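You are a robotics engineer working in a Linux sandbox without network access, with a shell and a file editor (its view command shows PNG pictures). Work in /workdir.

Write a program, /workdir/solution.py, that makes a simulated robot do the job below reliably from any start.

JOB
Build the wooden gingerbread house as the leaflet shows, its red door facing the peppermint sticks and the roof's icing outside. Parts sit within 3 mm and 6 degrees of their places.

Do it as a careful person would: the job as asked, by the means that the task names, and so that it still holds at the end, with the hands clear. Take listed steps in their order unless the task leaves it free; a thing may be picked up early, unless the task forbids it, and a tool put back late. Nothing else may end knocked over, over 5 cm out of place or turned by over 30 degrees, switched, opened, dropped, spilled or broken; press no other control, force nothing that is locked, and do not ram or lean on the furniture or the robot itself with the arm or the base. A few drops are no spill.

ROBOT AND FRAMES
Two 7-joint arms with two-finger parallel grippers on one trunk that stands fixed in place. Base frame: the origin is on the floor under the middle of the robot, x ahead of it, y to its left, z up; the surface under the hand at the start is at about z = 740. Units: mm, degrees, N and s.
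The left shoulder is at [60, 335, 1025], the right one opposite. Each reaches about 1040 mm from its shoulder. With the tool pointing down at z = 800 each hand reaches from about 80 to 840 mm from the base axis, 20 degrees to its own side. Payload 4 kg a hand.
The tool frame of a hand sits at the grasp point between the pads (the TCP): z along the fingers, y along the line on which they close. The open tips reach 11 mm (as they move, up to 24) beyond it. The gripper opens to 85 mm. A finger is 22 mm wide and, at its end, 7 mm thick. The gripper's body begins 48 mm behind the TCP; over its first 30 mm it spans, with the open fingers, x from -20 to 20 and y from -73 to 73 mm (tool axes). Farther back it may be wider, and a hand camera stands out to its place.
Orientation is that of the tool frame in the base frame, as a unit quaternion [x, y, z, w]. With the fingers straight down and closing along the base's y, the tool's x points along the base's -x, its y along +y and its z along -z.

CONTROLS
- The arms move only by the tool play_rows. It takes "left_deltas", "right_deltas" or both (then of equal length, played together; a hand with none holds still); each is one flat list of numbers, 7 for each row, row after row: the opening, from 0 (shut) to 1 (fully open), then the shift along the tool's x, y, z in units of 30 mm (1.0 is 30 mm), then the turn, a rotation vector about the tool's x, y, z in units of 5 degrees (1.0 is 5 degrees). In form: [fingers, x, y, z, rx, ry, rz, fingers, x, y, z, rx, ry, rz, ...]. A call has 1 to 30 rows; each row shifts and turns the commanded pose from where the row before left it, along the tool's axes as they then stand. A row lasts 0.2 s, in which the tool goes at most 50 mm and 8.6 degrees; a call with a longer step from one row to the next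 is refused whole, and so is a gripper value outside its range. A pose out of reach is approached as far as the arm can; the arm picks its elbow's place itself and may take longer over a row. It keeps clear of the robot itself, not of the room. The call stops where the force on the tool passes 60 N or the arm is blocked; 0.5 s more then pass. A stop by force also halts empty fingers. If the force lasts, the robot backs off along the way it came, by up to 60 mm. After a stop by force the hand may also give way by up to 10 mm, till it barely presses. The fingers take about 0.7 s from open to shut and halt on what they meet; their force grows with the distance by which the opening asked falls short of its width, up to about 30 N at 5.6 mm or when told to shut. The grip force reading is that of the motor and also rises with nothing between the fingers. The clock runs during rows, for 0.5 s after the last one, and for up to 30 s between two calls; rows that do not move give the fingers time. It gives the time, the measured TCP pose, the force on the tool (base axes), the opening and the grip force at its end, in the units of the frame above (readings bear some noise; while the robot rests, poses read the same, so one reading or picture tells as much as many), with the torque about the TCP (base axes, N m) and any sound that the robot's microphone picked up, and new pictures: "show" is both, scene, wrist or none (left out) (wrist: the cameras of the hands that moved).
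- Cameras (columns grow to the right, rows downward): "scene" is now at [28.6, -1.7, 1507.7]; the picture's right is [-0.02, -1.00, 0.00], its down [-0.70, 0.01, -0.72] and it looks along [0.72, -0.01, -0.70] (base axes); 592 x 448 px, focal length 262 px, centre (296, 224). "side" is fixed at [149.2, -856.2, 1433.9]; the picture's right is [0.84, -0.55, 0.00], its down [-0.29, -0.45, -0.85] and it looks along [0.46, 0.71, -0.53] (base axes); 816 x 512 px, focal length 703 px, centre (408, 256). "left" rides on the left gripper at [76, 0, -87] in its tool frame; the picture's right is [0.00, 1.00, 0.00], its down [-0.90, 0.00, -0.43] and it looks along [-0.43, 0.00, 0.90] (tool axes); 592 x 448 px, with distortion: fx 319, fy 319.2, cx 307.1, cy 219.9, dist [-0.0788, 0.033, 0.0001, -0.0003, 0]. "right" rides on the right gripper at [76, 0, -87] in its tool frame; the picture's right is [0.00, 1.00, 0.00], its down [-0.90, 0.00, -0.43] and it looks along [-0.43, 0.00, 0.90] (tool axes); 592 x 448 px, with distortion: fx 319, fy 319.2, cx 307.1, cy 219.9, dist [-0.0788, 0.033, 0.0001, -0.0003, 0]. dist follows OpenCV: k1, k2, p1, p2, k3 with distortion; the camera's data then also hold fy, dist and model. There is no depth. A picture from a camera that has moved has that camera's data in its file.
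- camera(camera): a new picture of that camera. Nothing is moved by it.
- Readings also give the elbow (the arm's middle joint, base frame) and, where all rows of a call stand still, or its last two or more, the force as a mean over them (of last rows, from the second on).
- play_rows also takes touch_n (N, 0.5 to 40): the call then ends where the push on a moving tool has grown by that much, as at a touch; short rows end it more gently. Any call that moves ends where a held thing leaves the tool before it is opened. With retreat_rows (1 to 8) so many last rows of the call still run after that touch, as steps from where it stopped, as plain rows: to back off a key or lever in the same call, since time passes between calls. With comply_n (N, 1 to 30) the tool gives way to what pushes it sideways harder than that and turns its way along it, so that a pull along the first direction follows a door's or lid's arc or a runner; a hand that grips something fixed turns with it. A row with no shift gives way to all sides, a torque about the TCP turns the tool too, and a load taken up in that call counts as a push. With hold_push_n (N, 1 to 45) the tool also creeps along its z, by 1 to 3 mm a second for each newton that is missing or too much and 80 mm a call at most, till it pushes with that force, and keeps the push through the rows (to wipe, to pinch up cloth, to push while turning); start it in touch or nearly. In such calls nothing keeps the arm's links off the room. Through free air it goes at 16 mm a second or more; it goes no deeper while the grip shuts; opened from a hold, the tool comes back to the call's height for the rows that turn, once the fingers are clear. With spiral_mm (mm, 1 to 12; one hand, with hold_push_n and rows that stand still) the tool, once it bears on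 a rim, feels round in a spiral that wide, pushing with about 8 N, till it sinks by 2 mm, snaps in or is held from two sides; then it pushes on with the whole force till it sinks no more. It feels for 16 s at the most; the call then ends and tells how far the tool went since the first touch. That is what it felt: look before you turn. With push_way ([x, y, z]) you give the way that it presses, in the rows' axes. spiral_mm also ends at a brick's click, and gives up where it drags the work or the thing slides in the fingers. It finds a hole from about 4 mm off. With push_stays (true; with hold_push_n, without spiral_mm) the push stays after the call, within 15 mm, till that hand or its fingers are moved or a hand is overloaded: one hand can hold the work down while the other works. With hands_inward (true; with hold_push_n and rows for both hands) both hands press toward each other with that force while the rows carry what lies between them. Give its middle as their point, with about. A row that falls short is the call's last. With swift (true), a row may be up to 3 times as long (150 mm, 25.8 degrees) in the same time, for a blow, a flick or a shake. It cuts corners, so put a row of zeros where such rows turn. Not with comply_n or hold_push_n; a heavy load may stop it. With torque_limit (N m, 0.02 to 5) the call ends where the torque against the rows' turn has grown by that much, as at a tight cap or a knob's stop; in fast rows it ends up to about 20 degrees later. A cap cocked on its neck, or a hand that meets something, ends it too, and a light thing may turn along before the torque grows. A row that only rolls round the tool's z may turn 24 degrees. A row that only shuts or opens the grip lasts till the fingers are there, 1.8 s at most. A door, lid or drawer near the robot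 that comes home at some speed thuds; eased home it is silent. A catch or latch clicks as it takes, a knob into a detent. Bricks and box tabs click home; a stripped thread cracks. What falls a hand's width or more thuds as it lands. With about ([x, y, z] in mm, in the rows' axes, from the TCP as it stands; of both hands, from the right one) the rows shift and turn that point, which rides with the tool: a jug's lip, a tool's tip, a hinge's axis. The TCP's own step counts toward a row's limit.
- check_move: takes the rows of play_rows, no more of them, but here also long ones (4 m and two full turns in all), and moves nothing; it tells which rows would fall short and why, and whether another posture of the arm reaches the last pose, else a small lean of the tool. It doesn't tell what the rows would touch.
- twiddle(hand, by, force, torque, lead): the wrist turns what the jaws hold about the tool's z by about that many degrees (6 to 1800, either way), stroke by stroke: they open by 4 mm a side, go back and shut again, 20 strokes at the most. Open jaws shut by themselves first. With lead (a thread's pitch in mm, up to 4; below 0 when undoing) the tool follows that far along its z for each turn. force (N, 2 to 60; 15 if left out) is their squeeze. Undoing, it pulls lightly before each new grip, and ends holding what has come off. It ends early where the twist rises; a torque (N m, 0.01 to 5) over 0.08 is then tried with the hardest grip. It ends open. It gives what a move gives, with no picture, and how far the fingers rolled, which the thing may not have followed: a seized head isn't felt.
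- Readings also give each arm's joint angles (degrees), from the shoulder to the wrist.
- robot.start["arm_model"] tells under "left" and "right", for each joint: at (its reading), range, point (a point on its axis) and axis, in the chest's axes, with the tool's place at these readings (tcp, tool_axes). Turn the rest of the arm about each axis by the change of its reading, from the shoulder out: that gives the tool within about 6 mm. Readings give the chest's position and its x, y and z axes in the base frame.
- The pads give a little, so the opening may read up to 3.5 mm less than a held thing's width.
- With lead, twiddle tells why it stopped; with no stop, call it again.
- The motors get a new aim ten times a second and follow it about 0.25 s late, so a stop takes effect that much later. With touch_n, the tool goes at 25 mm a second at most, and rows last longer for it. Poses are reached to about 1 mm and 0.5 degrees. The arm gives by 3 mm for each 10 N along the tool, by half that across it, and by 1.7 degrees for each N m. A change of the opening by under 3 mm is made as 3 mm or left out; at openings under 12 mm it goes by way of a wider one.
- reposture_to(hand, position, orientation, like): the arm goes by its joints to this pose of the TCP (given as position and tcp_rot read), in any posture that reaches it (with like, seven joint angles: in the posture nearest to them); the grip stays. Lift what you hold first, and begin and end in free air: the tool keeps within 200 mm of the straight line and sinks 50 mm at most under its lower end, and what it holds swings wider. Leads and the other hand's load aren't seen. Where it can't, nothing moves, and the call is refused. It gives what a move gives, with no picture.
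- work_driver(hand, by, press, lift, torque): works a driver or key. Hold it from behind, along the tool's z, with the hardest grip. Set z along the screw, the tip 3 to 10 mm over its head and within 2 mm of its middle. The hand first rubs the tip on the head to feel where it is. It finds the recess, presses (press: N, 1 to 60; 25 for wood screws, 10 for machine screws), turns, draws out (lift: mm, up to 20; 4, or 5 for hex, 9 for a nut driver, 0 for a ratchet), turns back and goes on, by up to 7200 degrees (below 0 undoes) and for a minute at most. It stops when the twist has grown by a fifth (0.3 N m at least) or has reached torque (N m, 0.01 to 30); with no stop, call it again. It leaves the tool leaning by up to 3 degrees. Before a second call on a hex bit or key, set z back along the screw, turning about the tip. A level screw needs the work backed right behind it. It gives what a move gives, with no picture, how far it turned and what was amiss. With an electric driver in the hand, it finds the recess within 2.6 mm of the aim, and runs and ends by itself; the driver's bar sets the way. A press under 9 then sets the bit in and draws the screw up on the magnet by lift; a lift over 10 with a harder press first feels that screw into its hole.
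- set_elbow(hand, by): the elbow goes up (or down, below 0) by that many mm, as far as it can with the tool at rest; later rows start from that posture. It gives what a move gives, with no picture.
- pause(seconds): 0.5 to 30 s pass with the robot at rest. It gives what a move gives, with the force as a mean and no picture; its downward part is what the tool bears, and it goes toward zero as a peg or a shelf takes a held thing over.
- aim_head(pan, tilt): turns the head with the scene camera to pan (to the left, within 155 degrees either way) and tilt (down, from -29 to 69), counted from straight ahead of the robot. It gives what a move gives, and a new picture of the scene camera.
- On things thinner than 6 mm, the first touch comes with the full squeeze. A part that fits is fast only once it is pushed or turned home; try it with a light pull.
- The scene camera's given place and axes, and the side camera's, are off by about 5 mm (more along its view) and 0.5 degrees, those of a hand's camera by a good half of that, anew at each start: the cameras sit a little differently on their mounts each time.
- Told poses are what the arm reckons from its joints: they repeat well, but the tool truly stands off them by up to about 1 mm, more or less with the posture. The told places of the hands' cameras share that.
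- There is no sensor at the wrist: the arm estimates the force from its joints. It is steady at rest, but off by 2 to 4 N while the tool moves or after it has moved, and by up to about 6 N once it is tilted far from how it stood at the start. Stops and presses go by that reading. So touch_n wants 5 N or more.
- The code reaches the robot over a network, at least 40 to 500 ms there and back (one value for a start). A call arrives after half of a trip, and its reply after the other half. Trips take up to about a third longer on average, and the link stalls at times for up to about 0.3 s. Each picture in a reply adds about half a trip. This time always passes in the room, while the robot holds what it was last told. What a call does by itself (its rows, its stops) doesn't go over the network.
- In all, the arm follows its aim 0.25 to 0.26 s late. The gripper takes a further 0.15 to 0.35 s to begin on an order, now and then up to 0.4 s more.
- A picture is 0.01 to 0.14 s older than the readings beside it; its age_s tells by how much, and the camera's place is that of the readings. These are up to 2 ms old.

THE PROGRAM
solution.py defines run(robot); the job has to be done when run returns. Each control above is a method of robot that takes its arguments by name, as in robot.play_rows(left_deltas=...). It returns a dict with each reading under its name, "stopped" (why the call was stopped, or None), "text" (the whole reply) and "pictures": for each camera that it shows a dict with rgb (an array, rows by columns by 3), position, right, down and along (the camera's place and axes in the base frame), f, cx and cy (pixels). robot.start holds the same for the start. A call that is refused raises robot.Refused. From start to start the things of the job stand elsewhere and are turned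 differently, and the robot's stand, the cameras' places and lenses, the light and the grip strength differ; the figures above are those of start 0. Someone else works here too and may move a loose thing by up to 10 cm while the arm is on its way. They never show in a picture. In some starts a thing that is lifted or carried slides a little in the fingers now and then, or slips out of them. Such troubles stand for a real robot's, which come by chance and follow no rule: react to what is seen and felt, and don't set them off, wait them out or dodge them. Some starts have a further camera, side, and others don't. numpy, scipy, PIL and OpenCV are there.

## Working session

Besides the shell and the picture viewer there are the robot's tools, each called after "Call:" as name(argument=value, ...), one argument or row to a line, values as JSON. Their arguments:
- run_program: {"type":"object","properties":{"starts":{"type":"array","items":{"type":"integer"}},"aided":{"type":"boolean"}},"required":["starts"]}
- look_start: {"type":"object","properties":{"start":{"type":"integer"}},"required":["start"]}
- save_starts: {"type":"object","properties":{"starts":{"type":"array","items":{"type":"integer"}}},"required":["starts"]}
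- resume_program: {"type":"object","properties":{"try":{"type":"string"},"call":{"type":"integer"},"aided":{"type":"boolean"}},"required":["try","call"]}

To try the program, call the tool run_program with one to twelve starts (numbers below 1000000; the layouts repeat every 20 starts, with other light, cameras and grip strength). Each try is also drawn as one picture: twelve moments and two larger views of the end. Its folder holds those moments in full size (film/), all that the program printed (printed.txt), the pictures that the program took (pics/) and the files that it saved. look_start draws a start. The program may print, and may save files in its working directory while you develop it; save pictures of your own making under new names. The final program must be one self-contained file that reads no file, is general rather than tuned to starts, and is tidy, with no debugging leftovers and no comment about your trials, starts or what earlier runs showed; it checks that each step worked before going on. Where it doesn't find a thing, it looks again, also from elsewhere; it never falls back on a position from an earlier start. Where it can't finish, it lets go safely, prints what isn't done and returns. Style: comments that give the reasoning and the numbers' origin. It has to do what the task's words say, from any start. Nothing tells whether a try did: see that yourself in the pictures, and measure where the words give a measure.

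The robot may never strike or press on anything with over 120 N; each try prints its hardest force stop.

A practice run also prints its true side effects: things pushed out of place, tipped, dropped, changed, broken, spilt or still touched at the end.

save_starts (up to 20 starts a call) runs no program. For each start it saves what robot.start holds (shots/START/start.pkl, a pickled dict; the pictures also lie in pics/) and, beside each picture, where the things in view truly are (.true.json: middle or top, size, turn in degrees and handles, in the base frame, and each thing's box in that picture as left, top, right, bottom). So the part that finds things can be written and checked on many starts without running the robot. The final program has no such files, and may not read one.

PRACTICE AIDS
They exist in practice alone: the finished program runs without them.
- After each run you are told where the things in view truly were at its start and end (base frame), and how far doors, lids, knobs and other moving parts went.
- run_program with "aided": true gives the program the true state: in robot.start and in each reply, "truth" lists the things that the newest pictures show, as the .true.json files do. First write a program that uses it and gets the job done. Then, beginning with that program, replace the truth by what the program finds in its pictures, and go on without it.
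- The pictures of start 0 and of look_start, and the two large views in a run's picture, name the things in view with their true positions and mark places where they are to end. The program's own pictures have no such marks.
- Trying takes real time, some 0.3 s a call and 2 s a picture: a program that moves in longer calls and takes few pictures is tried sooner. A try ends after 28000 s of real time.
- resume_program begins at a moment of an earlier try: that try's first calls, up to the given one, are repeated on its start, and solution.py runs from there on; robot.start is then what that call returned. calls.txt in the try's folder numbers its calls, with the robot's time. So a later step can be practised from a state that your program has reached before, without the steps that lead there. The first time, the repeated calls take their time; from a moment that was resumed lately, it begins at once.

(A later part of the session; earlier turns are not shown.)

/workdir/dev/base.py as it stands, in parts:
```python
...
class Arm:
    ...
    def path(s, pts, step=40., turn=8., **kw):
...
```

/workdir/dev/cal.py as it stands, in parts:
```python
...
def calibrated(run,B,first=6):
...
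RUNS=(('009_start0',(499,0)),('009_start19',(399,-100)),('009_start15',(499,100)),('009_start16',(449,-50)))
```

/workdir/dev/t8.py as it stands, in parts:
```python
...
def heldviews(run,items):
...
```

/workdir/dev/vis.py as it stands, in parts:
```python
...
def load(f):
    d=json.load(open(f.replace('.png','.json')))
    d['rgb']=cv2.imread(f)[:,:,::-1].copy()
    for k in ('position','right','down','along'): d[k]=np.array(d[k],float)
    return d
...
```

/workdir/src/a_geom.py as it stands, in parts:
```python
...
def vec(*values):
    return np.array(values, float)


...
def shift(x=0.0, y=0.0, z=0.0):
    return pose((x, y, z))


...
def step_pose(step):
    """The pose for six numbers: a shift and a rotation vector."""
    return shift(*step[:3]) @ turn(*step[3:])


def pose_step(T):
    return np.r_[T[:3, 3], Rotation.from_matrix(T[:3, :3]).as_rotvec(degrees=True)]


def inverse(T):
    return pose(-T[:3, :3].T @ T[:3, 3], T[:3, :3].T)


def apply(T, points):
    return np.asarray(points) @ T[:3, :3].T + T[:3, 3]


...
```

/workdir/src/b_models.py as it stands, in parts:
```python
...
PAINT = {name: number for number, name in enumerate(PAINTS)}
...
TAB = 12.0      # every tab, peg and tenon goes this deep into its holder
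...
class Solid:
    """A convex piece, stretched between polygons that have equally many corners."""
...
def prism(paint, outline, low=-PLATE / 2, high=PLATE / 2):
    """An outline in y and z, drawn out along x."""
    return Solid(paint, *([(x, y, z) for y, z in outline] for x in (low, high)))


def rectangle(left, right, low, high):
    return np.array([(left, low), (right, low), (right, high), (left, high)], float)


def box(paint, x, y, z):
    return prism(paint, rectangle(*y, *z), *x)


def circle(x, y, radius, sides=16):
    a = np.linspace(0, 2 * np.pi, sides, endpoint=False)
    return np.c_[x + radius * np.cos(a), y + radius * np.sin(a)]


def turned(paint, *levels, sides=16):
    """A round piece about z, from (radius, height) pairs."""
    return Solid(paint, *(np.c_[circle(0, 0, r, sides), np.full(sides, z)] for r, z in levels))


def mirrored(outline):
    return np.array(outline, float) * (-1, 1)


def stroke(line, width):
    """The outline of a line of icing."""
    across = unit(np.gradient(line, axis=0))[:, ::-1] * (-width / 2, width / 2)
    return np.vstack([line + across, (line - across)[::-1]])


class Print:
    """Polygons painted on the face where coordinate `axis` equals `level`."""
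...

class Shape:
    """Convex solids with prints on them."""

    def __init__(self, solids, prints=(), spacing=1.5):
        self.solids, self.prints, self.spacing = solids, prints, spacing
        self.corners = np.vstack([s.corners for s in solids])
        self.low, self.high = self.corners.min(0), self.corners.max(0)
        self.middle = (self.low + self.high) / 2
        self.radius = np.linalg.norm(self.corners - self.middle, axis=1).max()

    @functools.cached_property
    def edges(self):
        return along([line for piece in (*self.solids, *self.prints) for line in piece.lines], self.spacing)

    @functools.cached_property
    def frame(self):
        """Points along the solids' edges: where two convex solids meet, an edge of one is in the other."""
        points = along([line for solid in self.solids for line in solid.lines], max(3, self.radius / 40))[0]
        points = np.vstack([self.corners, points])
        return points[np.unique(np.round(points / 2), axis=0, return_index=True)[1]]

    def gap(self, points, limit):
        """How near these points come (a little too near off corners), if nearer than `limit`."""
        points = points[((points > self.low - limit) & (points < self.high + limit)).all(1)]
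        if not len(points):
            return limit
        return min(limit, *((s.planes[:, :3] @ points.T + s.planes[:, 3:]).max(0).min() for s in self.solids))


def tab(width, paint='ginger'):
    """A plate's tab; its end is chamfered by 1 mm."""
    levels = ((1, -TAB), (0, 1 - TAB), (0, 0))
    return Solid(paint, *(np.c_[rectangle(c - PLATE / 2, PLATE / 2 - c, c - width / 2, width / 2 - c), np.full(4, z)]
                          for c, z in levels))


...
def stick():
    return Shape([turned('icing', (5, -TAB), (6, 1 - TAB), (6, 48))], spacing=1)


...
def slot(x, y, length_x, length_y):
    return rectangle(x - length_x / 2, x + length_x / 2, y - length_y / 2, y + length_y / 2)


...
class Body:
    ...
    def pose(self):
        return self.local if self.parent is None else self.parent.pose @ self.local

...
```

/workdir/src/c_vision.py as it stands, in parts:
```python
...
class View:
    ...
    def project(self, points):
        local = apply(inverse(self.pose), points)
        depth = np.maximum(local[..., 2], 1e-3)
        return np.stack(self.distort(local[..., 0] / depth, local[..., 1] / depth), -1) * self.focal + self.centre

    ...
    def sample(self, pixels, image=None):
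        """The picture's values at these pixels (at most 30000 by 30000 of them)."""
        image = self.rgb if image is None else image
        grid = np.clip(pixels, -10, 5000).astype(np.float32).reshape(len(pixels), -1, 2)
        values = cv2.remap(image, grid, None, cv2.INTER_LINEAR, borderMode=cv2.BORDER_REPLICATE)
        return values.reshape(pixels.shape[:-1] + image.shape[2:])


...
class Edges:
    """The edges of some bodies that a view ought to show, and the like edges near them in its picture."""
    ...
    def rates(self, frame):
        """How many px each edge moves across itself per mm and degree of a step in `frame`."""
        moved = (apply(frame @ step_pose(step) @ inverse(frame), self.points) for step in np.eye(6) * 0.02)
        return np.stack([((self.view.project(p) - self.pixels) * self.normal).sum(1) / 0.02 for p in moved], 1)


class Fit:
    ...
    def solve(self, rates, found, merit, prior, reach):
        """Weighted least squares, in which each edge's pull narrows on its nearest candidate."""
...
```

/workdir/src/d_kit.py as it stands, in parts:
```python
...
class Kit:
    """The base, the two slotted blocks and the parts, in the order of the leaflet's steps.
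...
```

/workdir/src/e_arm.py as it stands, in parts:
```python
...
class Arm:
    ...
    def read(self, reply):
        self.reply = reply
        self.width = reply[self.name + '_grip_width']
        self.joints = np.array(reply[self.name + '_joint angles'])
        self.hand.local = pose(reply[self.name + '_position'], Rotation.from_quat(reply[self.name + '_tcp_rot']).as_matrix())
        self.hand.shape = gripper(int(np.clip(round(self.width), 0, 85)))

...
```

View /workdir/v/a.png

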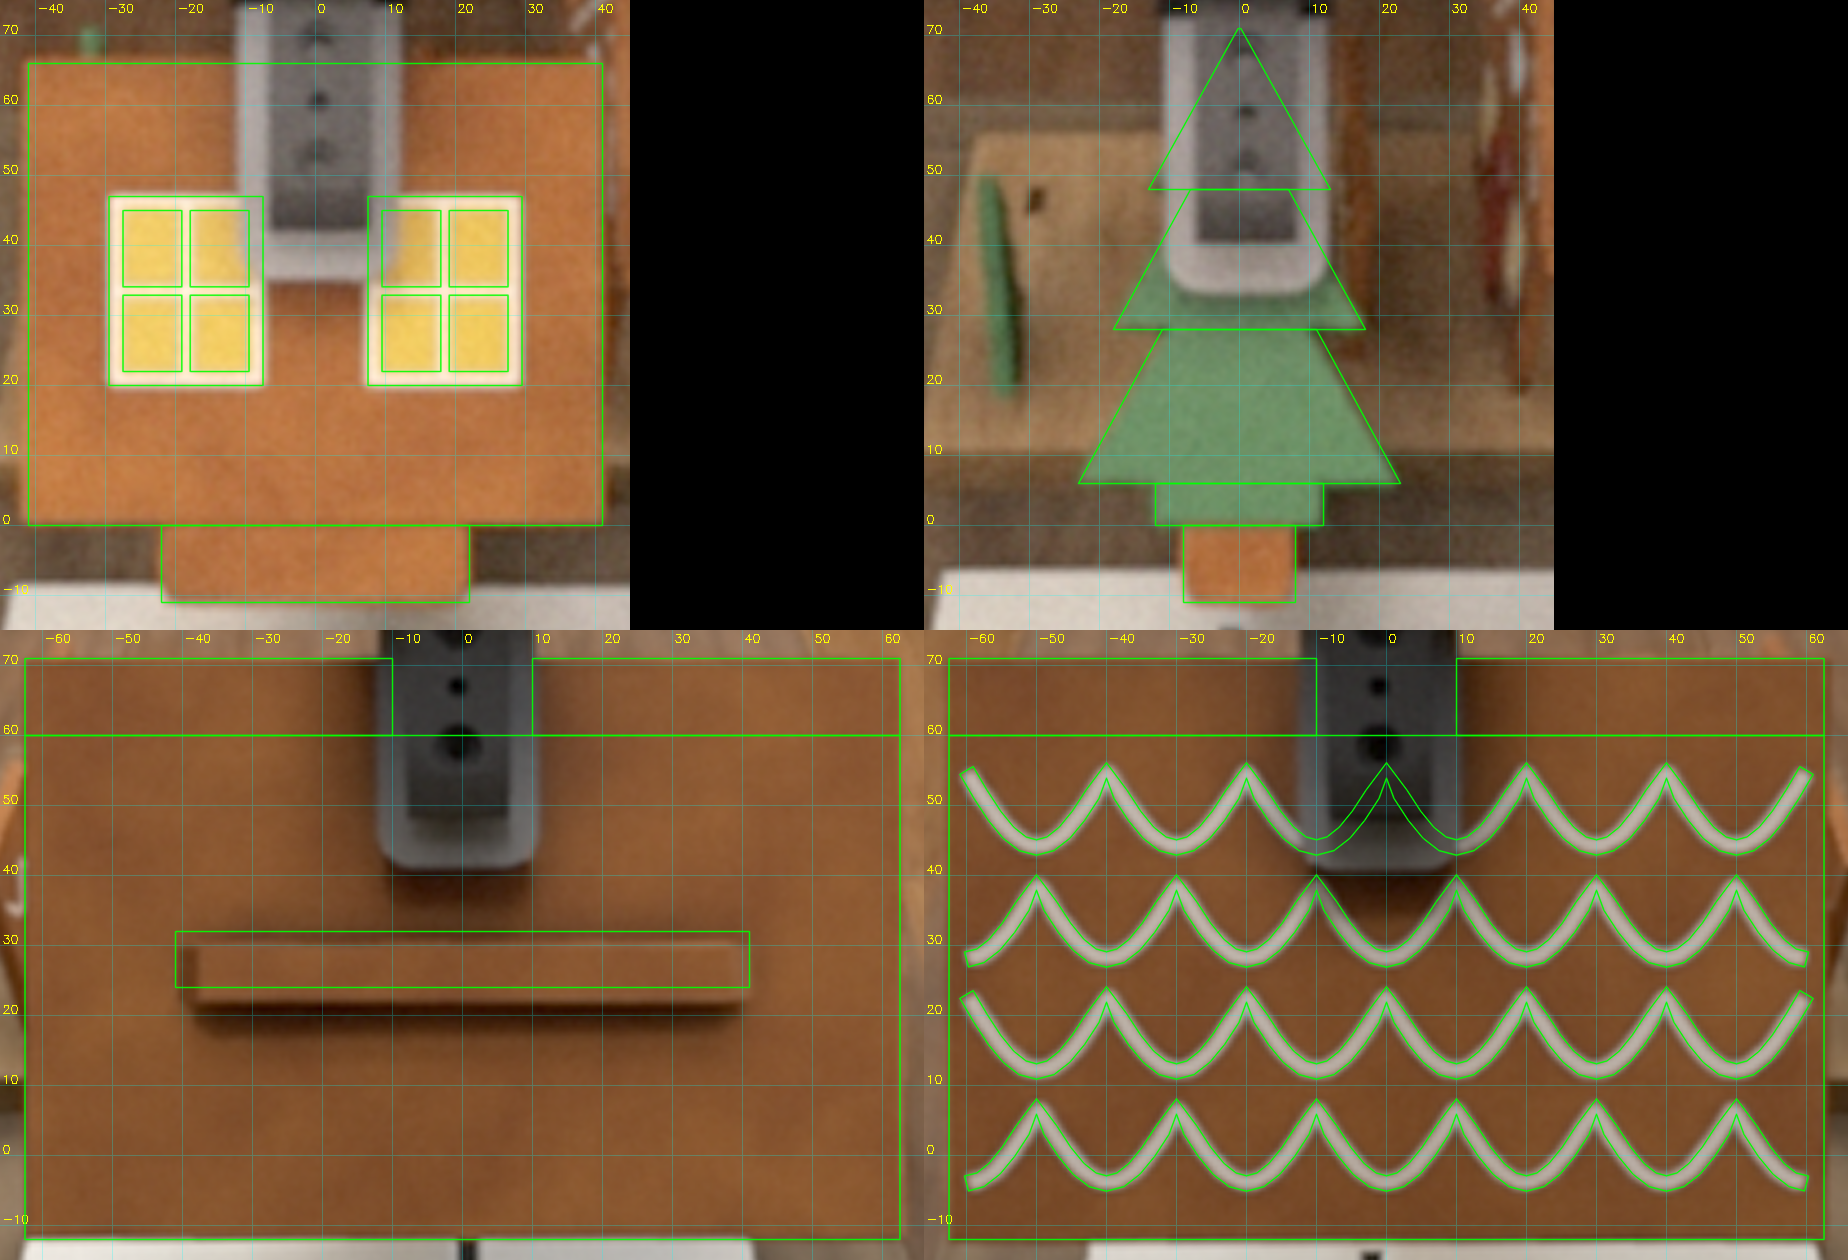

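View /workdir/v/b.png

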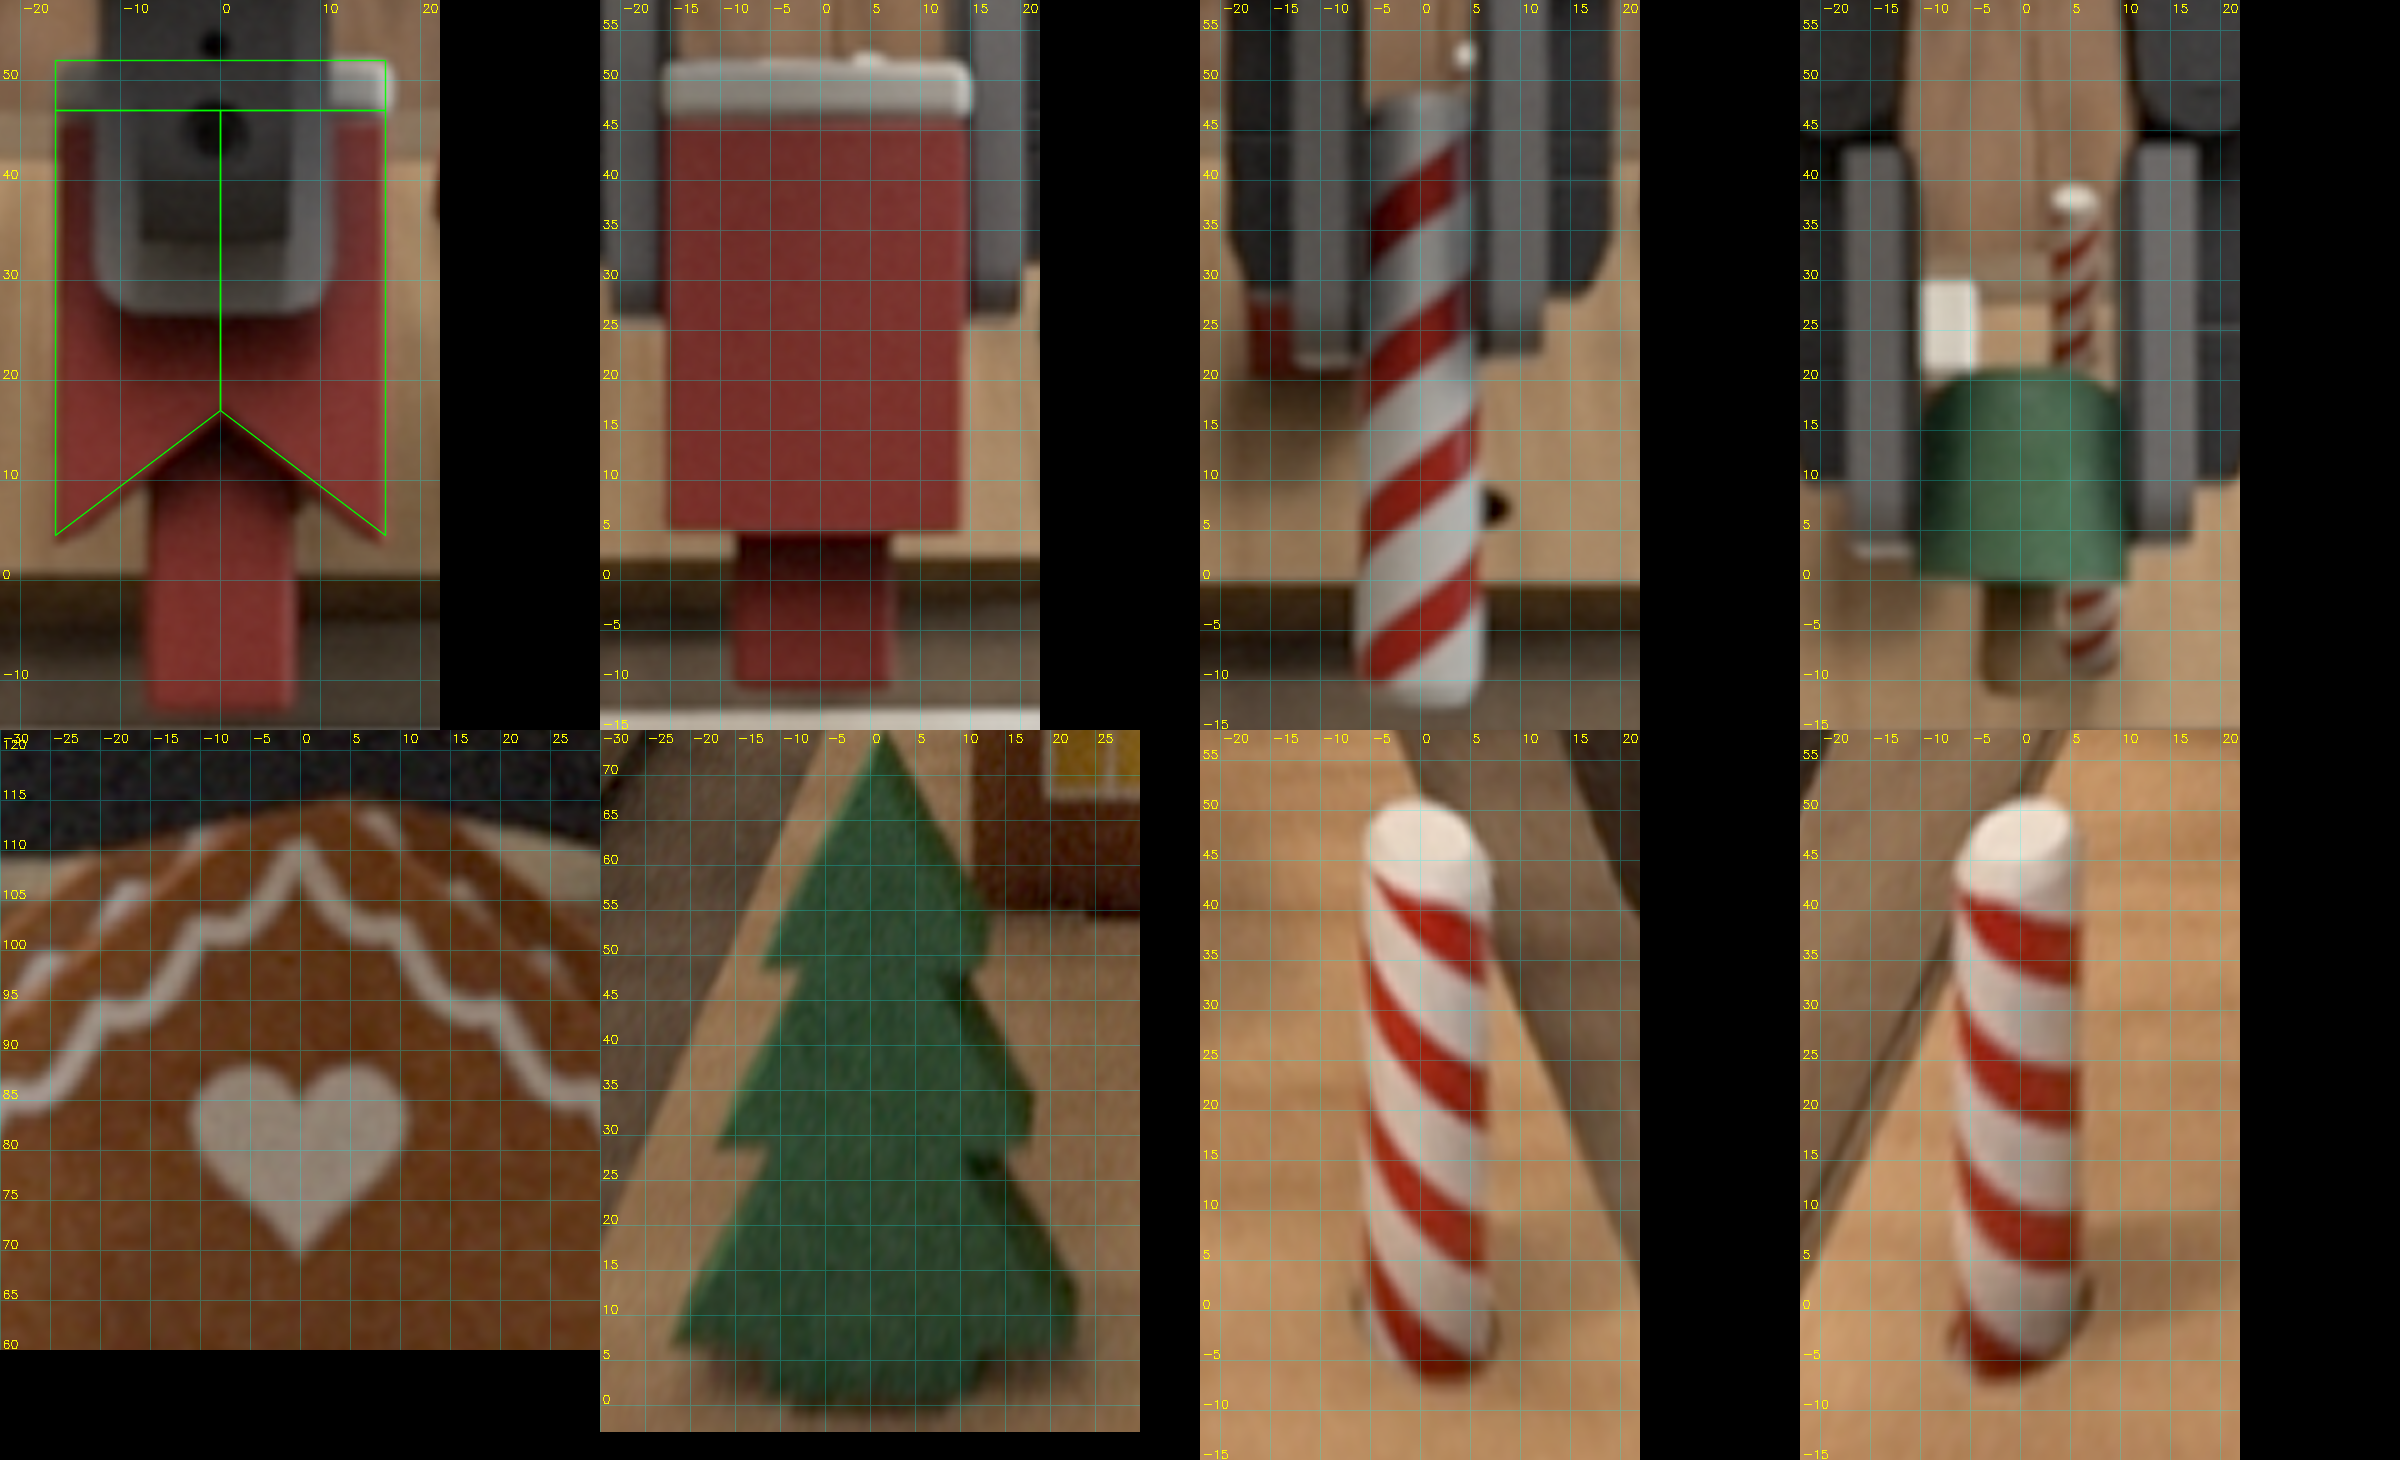

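```bash
cd /workdir; python - <<'E'
s=open('src/b_models.py').read()
s=s.replace('''class Shape:
    """Convex solids''','''class Stripes:
    """The two red bands that wind round a peppermint stick."""

    def __init__(self, radius, low, high, period, width, start):
        self.low, self.high, self.period, self.width, self.start = low, high, period, width, start
        z = np.linspace(low, high, 49)
        self.lines = []
        for offset in (0, width, period, period + width):
            a = np.pi * (z - start - offset) / period
            helix = np.c_[radius * np.cos(a), radius * np.sin(a), z]
            self.lines += zip(helix, helix[1:])

    def paint_over(self, points, paints):
        x, y, z = points.T
        phase = (z - self.start - self.period * np.arctan2(y, x) / np.pi) % self.period
        paints[(phase < self.width) & (z > self.low) & (z < self.high)] = PAINT['stripe']


class Shape:
    """Convex solids''')
open('src/b_models.py','w').write(s)
E
cat > dev/shapes.py <<'E'
P0=dict(gw=56.5,gs=49,ho_y=76.5,ho_z=66,ht_y=72.6,ht_z=70.5,hk_y=65.5,hk_z=65,apex=118,gtab=60,
 dw0=24.5,dw1=45.5,dw2=24,dw3=50.5,ww0=9,ww1=36.5,ww2=25,ww3=51.5,door_w=15,door_h=53,frame=2,bar=0.7,
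 ice_top=111,ice_slope=0.84,ice_d=3,ice_p=10,ice_w=3,heart_s=0.68,heart_z=80.5,
 wall_w=41,wall_h=66,wtab=44,lw0=7.5,lw1=29.5,lw2=20,lw3=47,
 t_a=23,t_z0=6,t_b=11,t_z1=28,t_c=18,t_d=7,t_z2=48,t_e=13,t_top=71.5,t_f=12,
 r_w=62.5,r_top=71,r_nw=10,r_nd=11,r_b0=23.5,r_b1=31,r_bw=41,r_i0=55,r_ip=16,r_id=11,r_iw=2.2,r_per=20,
 c_y=16,c_x=15,c_v=16.5,c_w=4,c_cap=46.5,c_top=52,c_cx=15.5,c_cy=16.5,c_tx=8,c_ty=7,
 s_r=6,s_top=48,s_ch=1,s_per=14,s_w=6,s_start=0,
 g_r0=11,g_r1=10,g_r2=8,g_r3=4,g_top=21,
 b_x=100,b_y=125,b_sw=6.6,b_gl=60.8,b_wl=44.6,b_g0=75,b_g1=-15,b_wy=50,b_wx=30,b_tx=-22,b_ty=98,b_tl=16.8,b_sx=-47,b_sy=32,b_sr=6.4,b_dx=-76,b_dy=80,b_d0=-80,b_dr=4.4,
 k_x=125,k_y=78)
def windows(near, far, low, high,P):
    figures = []
    y, z = (near + far) / 2, (low + high) / 2; f,b=P['frame'],P['bar']
    for side in (1, -1):
        figures.append(('icing', rectangle(near, far, low, high) * (side, 1)))
        for ys, zs in itertools.product(((near + f, y - b), (y + b, far - f)), ((low + f, z - b), (z + b, high - f))):
            figures.append(('pane', rectangle(*ys, *zs) * (side, 1)))
    return figures
def shapes(P):
    globals().update(P)
    out={}
    for name in ('window gable','door gable'):
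        hook=[(gw,gs),(ho_y,ho_z),(ht_y,ht_z),(hk_y,hk_z),(gw,hk_z-8.5)]
        solids=[tab(gtab),prism('ginger',rectangle(-gw,gw,0,hk_z)),prism('ginger',hook),prism('ginger',mirrored(hook)),
                prism('ginger',[(-gw,hk_z-8.5),(gw,hk_z-8.5),(hk_y,hk_z),(0,apex),(-hk_y,hk_z)])]
        u=np.linspace(-5,5,61); t=np.linspace(0,2*np.pi,32,endpoint=False)
        ice=[('icing',stroke(np.c_[u*ice_p,ice_top-ice_slope*abs(u*ice_p)-ice_d*abs(np.sin(np.pi*u))],ice_w)),
             ('icing',heart_s*np.c_[16*np.sin(t)**3,13*np.cos(t)-5*np.cos(2*t)-2*np.cos(3*t)-np.cos(4*t)]+(0,heart_z))]
        if name=='door gable':
            arch=[(door_w*np.cos(a),door_h-door_w+door_w*np.sin(a)) for a in np.linspace(0,np.pi,9)]
            solids.append(prism('door',[(-door_w,0),(door_w,0),*arch],-6,-3))
            out[name]=Shape(solids,[Print(0,-3,*ice,*windows(dw0,dw1,dw2,dw3,P))])
        else: out[name]=Shape(solids,[Print(0,x,*ice,*windows(ww0,ww1,ww2,ww3,P)) for x in (-3,3)])
    out['wall']=Shape([tab(wtab),prism('ginger',rectangle(-wall_w,wall_w,0,wall_h))],[Print(0,x,*windows(lw0,lw1,lw2,lw3,P)) for x in (-3,3)])
    tiers=((t_a,t_z0,t_b,t_z1),(t_c,t_z1,t_d,t_z2),(t_e,t_z2,0.2,t_top))
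    out['tree']=Shape([tab(16),prism('fir',rectangle(-t_f,t_f,0,t_z0))]+[prism('fir',[(-a,l),(a,l),(b,h),(-b,h)]) for a,l,b,h in tiers])
    u=np.linspace(-3,3,61)
    icing=[('icing',stroke(np.c_[u*r_per,r_i0-r_ip*row-r_id*abs(np.sin(np.pi*(u+row/2)))],r_iw)) for row in range(4)]
    out['roof']=Shape([box('ginger',(-3,3),(-r_w,r_w),(-TAB,r_top-r_nd)),box('ginger',(-3,3),(-r_w,-r_nw),(r_top-r_nd,r_top)),box('ginger',(-3,3),(r_nw,r_w),(r_top-r_nd,r_top)),
        Solid('ginger',*([(x,y,z) for y,z in rectangle(-w,w,r_b0,r_b1)] for x,w in ((3,r_bw),(8,r_bw-3))))],[Print(0,-3,*icing)])
    half=[(0,c_v),(c_y,c_w),(c_y,c_cap),(0,c_cap)]
    out['chimney']=Shape([prism('brick',half,-c_x,c_x),prism('brick',mirrored(half),-c_x,c_x),box('brick',(-c_tx,c_tx),(-c_ty,c_ty),(-TAB,17)),box('icing',(-c_cx,c_cx),(-c_cy,c_cy),(c_cap,c_top))],spacing=1)
    out['stick']=Shape([turned('icing',(5,-TAB),(s_r,1-TAB),(s_r,s_top-s_ch),(s_r-s_ch,s_top))],[Stripes(s_r,-10,44,s_per,s_w,s_start)],spacing=1)
    for c in ('red','green','yellow'):
        out[c+' gumdrop']=Shape([turned('oak',(3,-11.5),(4,-10.5),(4,0)),turned(c,(g_r0,0),(g_r1,15),(g_r2,g_top-1.5),(g_r3,g_top))],spacing=1)
    holes=[slot(b_g0,0,b_sw,b_gl),slot(b_g1,0,b_sw,b_gl),circle(b_d0,0,b_dr)]
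    for side in (1,-1): holes+=[slot(b_wx,b_wy*side,b_wl,b_sw),slot(b_tx,b_ty*side,b_sw,b_tl),circle(b_sx,b_sy*side,b_sr),circle(b_dx,b_dy*side,b_dr)]
    out['snow base']=Shape([box('snow',(-b_x,b_x),(-b_y,b_y),(-20,0))],[Print(2,0,*(('hole',h) for h in holes))],2)
    out['block']=Shape([box('oak',(-k_x,k_x),(-k_y,k_y),(-18,0))],[],2)
    return out
def key(b): return b.name if b.name in ('window gable','door gable','snow base') or 'gumdrop' in b.name else getattr(b,'kind','block')
E
cat > dev/t10.py <<'E'
__name__='x'
exec(open('dev/t8.py').read())
exec(open('dev/shapes.py').read())
from scipy.spatial import cKDTree
import os
P=dict(P0)
if os.path.exists('dev/P.json'): P.update(json.load(open('dev/P.json')))
items=[]
for run,B in RUNS:
    for v in calibrated(run,B):
        kit=Kit(shift(*B,774)); v.pose0=v.pose.copy()
        items.append([v,[kit.base,*kit.blocks.values(),*kit.parts],kit.bodies+[v.hand],vec(.4,.4,.4,.05,.05,.05)])
for v,p,f,sc in heldviews('004_start0',[('door gable',1,(2,5)),('window gable',7,(8,11)),('left wall',13,(14,)),('right tree',19,(20,))])+heldviews('005_start0',[('right roof panel',1,(2,5,6)),('chimney',8,(9,11,12)),('left stick',15,(18,)),('green gumdrop',20,(23,))]):
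    v.pose0=v.pose.copy(); items.append([v,[p],sc,vec(5,5,8,1,1,1)])
def assign(S):
    for v,bs,sc,_ in items:
        for b in sc:
            if b.name not in('table','board','hand'): b.shape=S[key(b)]
if 's_done' not in P:
    for st in range(0,14,2):
        assign(shapes({**P,'s_start':st}))
        sc_=[]
        for v,bs,sc,_ in items[20:33]:
            e=Edges(v,[b for b in sc if 'stick' in b.name],sc,3)
            if e.count: sc_.append(((e.merit>0)&(abs(e.found)<1)).any(1))
        print(st,np.concatenate(sc_).mean()); 
        if np.concatenate(sc_).mean()>P.get('s_done',0): P['s_done']=np.concatenate(sc_).mean(); P['s_start']=st
names=list(P0); bias=0
for it,(reach,width) in enumerate(((4,1.5),(3,1),(3,.7),(3,.6))):
    S=shapes(P); assign(S)
    D={k:np.zeros((len(S[k].edges[0]),3,len(names))) for k in S}
    for j,n in enumerate(names):
        for eps in (0.001,-0.001):
            S2=shapes({**P,n:P[n]+eps})
            if all(len(S2[k].edges[0])==len(S[k].edges[0]) for k in S):
                for k in S: D[k][:,:,j]=(S2[k].edges[0]-S[k].edges[0])/eps
                break
        else: print('no deriv',n)
    n=len(names)+1; H=np.diag([1/2.**2]*n); g=np.zeros(n); keep=[]; tot=[]
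    for item in items:
        v,bs,sc,sd=item
        e=Edges(v,bs,sc,reach)
        if e.count<10: continue
        allp=np.vstack([apply(b.pose,b.shape.edges[0]) for b in bs]); idx=cKDTree(allp).query(e.points)[1]
        off=np.cumsum([0]+[len(b.shape.edges[0]) for b in bs]); which=np.searchsorted(off,idx,'right')-1
        G=np.stack([((v.project(e.points+d*.01)-e.pixels)*e.normal).sum(1)/.01 for d in np.eye(3)],1)
        J=np.zeros((e.count,n))
        for k,b in enumerate(bs):
            m=which==k
            J[m,:-1]=np.einsum('ni,nij->nj',G[m]@b.pose[:3,:3],D[key(b)][idx[m]-off[k]])
        a,b_=(v.sample((e.pixels+s*2*e.normal)[:,None])[:,0].mean(1) for s in (-1,1)); J[:,-1]=(a-b_)/(a+b_+10)
        C=-e.rates(v.pose)
        miss=e.found-(J[:,-1]*bias)[:,None]
        like=e.merit*np.exp(-.5*(miss/width)**2); share=like/(like.sum(1,keepdims=True)+.15); w=share.sum(1); r=(share*miss).sum(1)
        tot.append(((e.merit>0)&(abs(miss)<1)).any(1))
        Hc=(C.T*w)@C+np.diag(1/sd**2); gc=C.T@r-pose_step(inverse(v.pose0)@v.pose)/sd**2; X=(J.T*w)@C
        H+=(J.T*w)@J-X@np.linalg.solve(Hc,X.T); g+=J.T@r-X@np.linalg.solve(Hc,gc); keep.append((v,Hc,gc,X))
    d=np.linalg.solve(H,g)
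    for v,Hc,gc,X in keep: v.pose=v.pose@step_pose(np.linalg.solve(Hc,gc-X.T@d))
    for k,x in zip(names,d): P[k]+=x
    bias+=d[-1]
    print(it,'match',np.concatenate(tot).mean(),'bias',bias)
sd=np.sqrt(np.diag(np.linalg.inv(H)))
print(' | '.join(f'{k} {P[k]:.2f}±{s:.2f} ({P0[k]})' for k,s in zip(names,sd)))
json.dump(P,open('dev/P.json','w'))
E
time python dev/t10.py | tail -14
```

```text
Traceback (most recent call last):
  File "/workdir/dev/t10.py", line 10, in <module>
    for v in calibrated(run,B):
             ~~~~~~~~~~^^^^^^^
  File "<string>", line 9, in calibrated
  File "/workdir/src/d_kit.py", line 40, in __init__
    Part('window gable', 'gable', gable(False), left, shift(105), shift(75)),
                                  ~~~~~^^^^^^^
  File "/workdir/src/b_models.py", line 180, in gable
    return Shape(solids, [Print(0, x, *windows(9, 37, 25, 52)) for x in (-3, 3)])
                                       ~~~~~~~^^^^^^^^^^^^^^^
TypeError: windows() missing 1 required positional argument: 'P'

real	0m0.963s
user	0m0.973s
sys	0m0.119s
```

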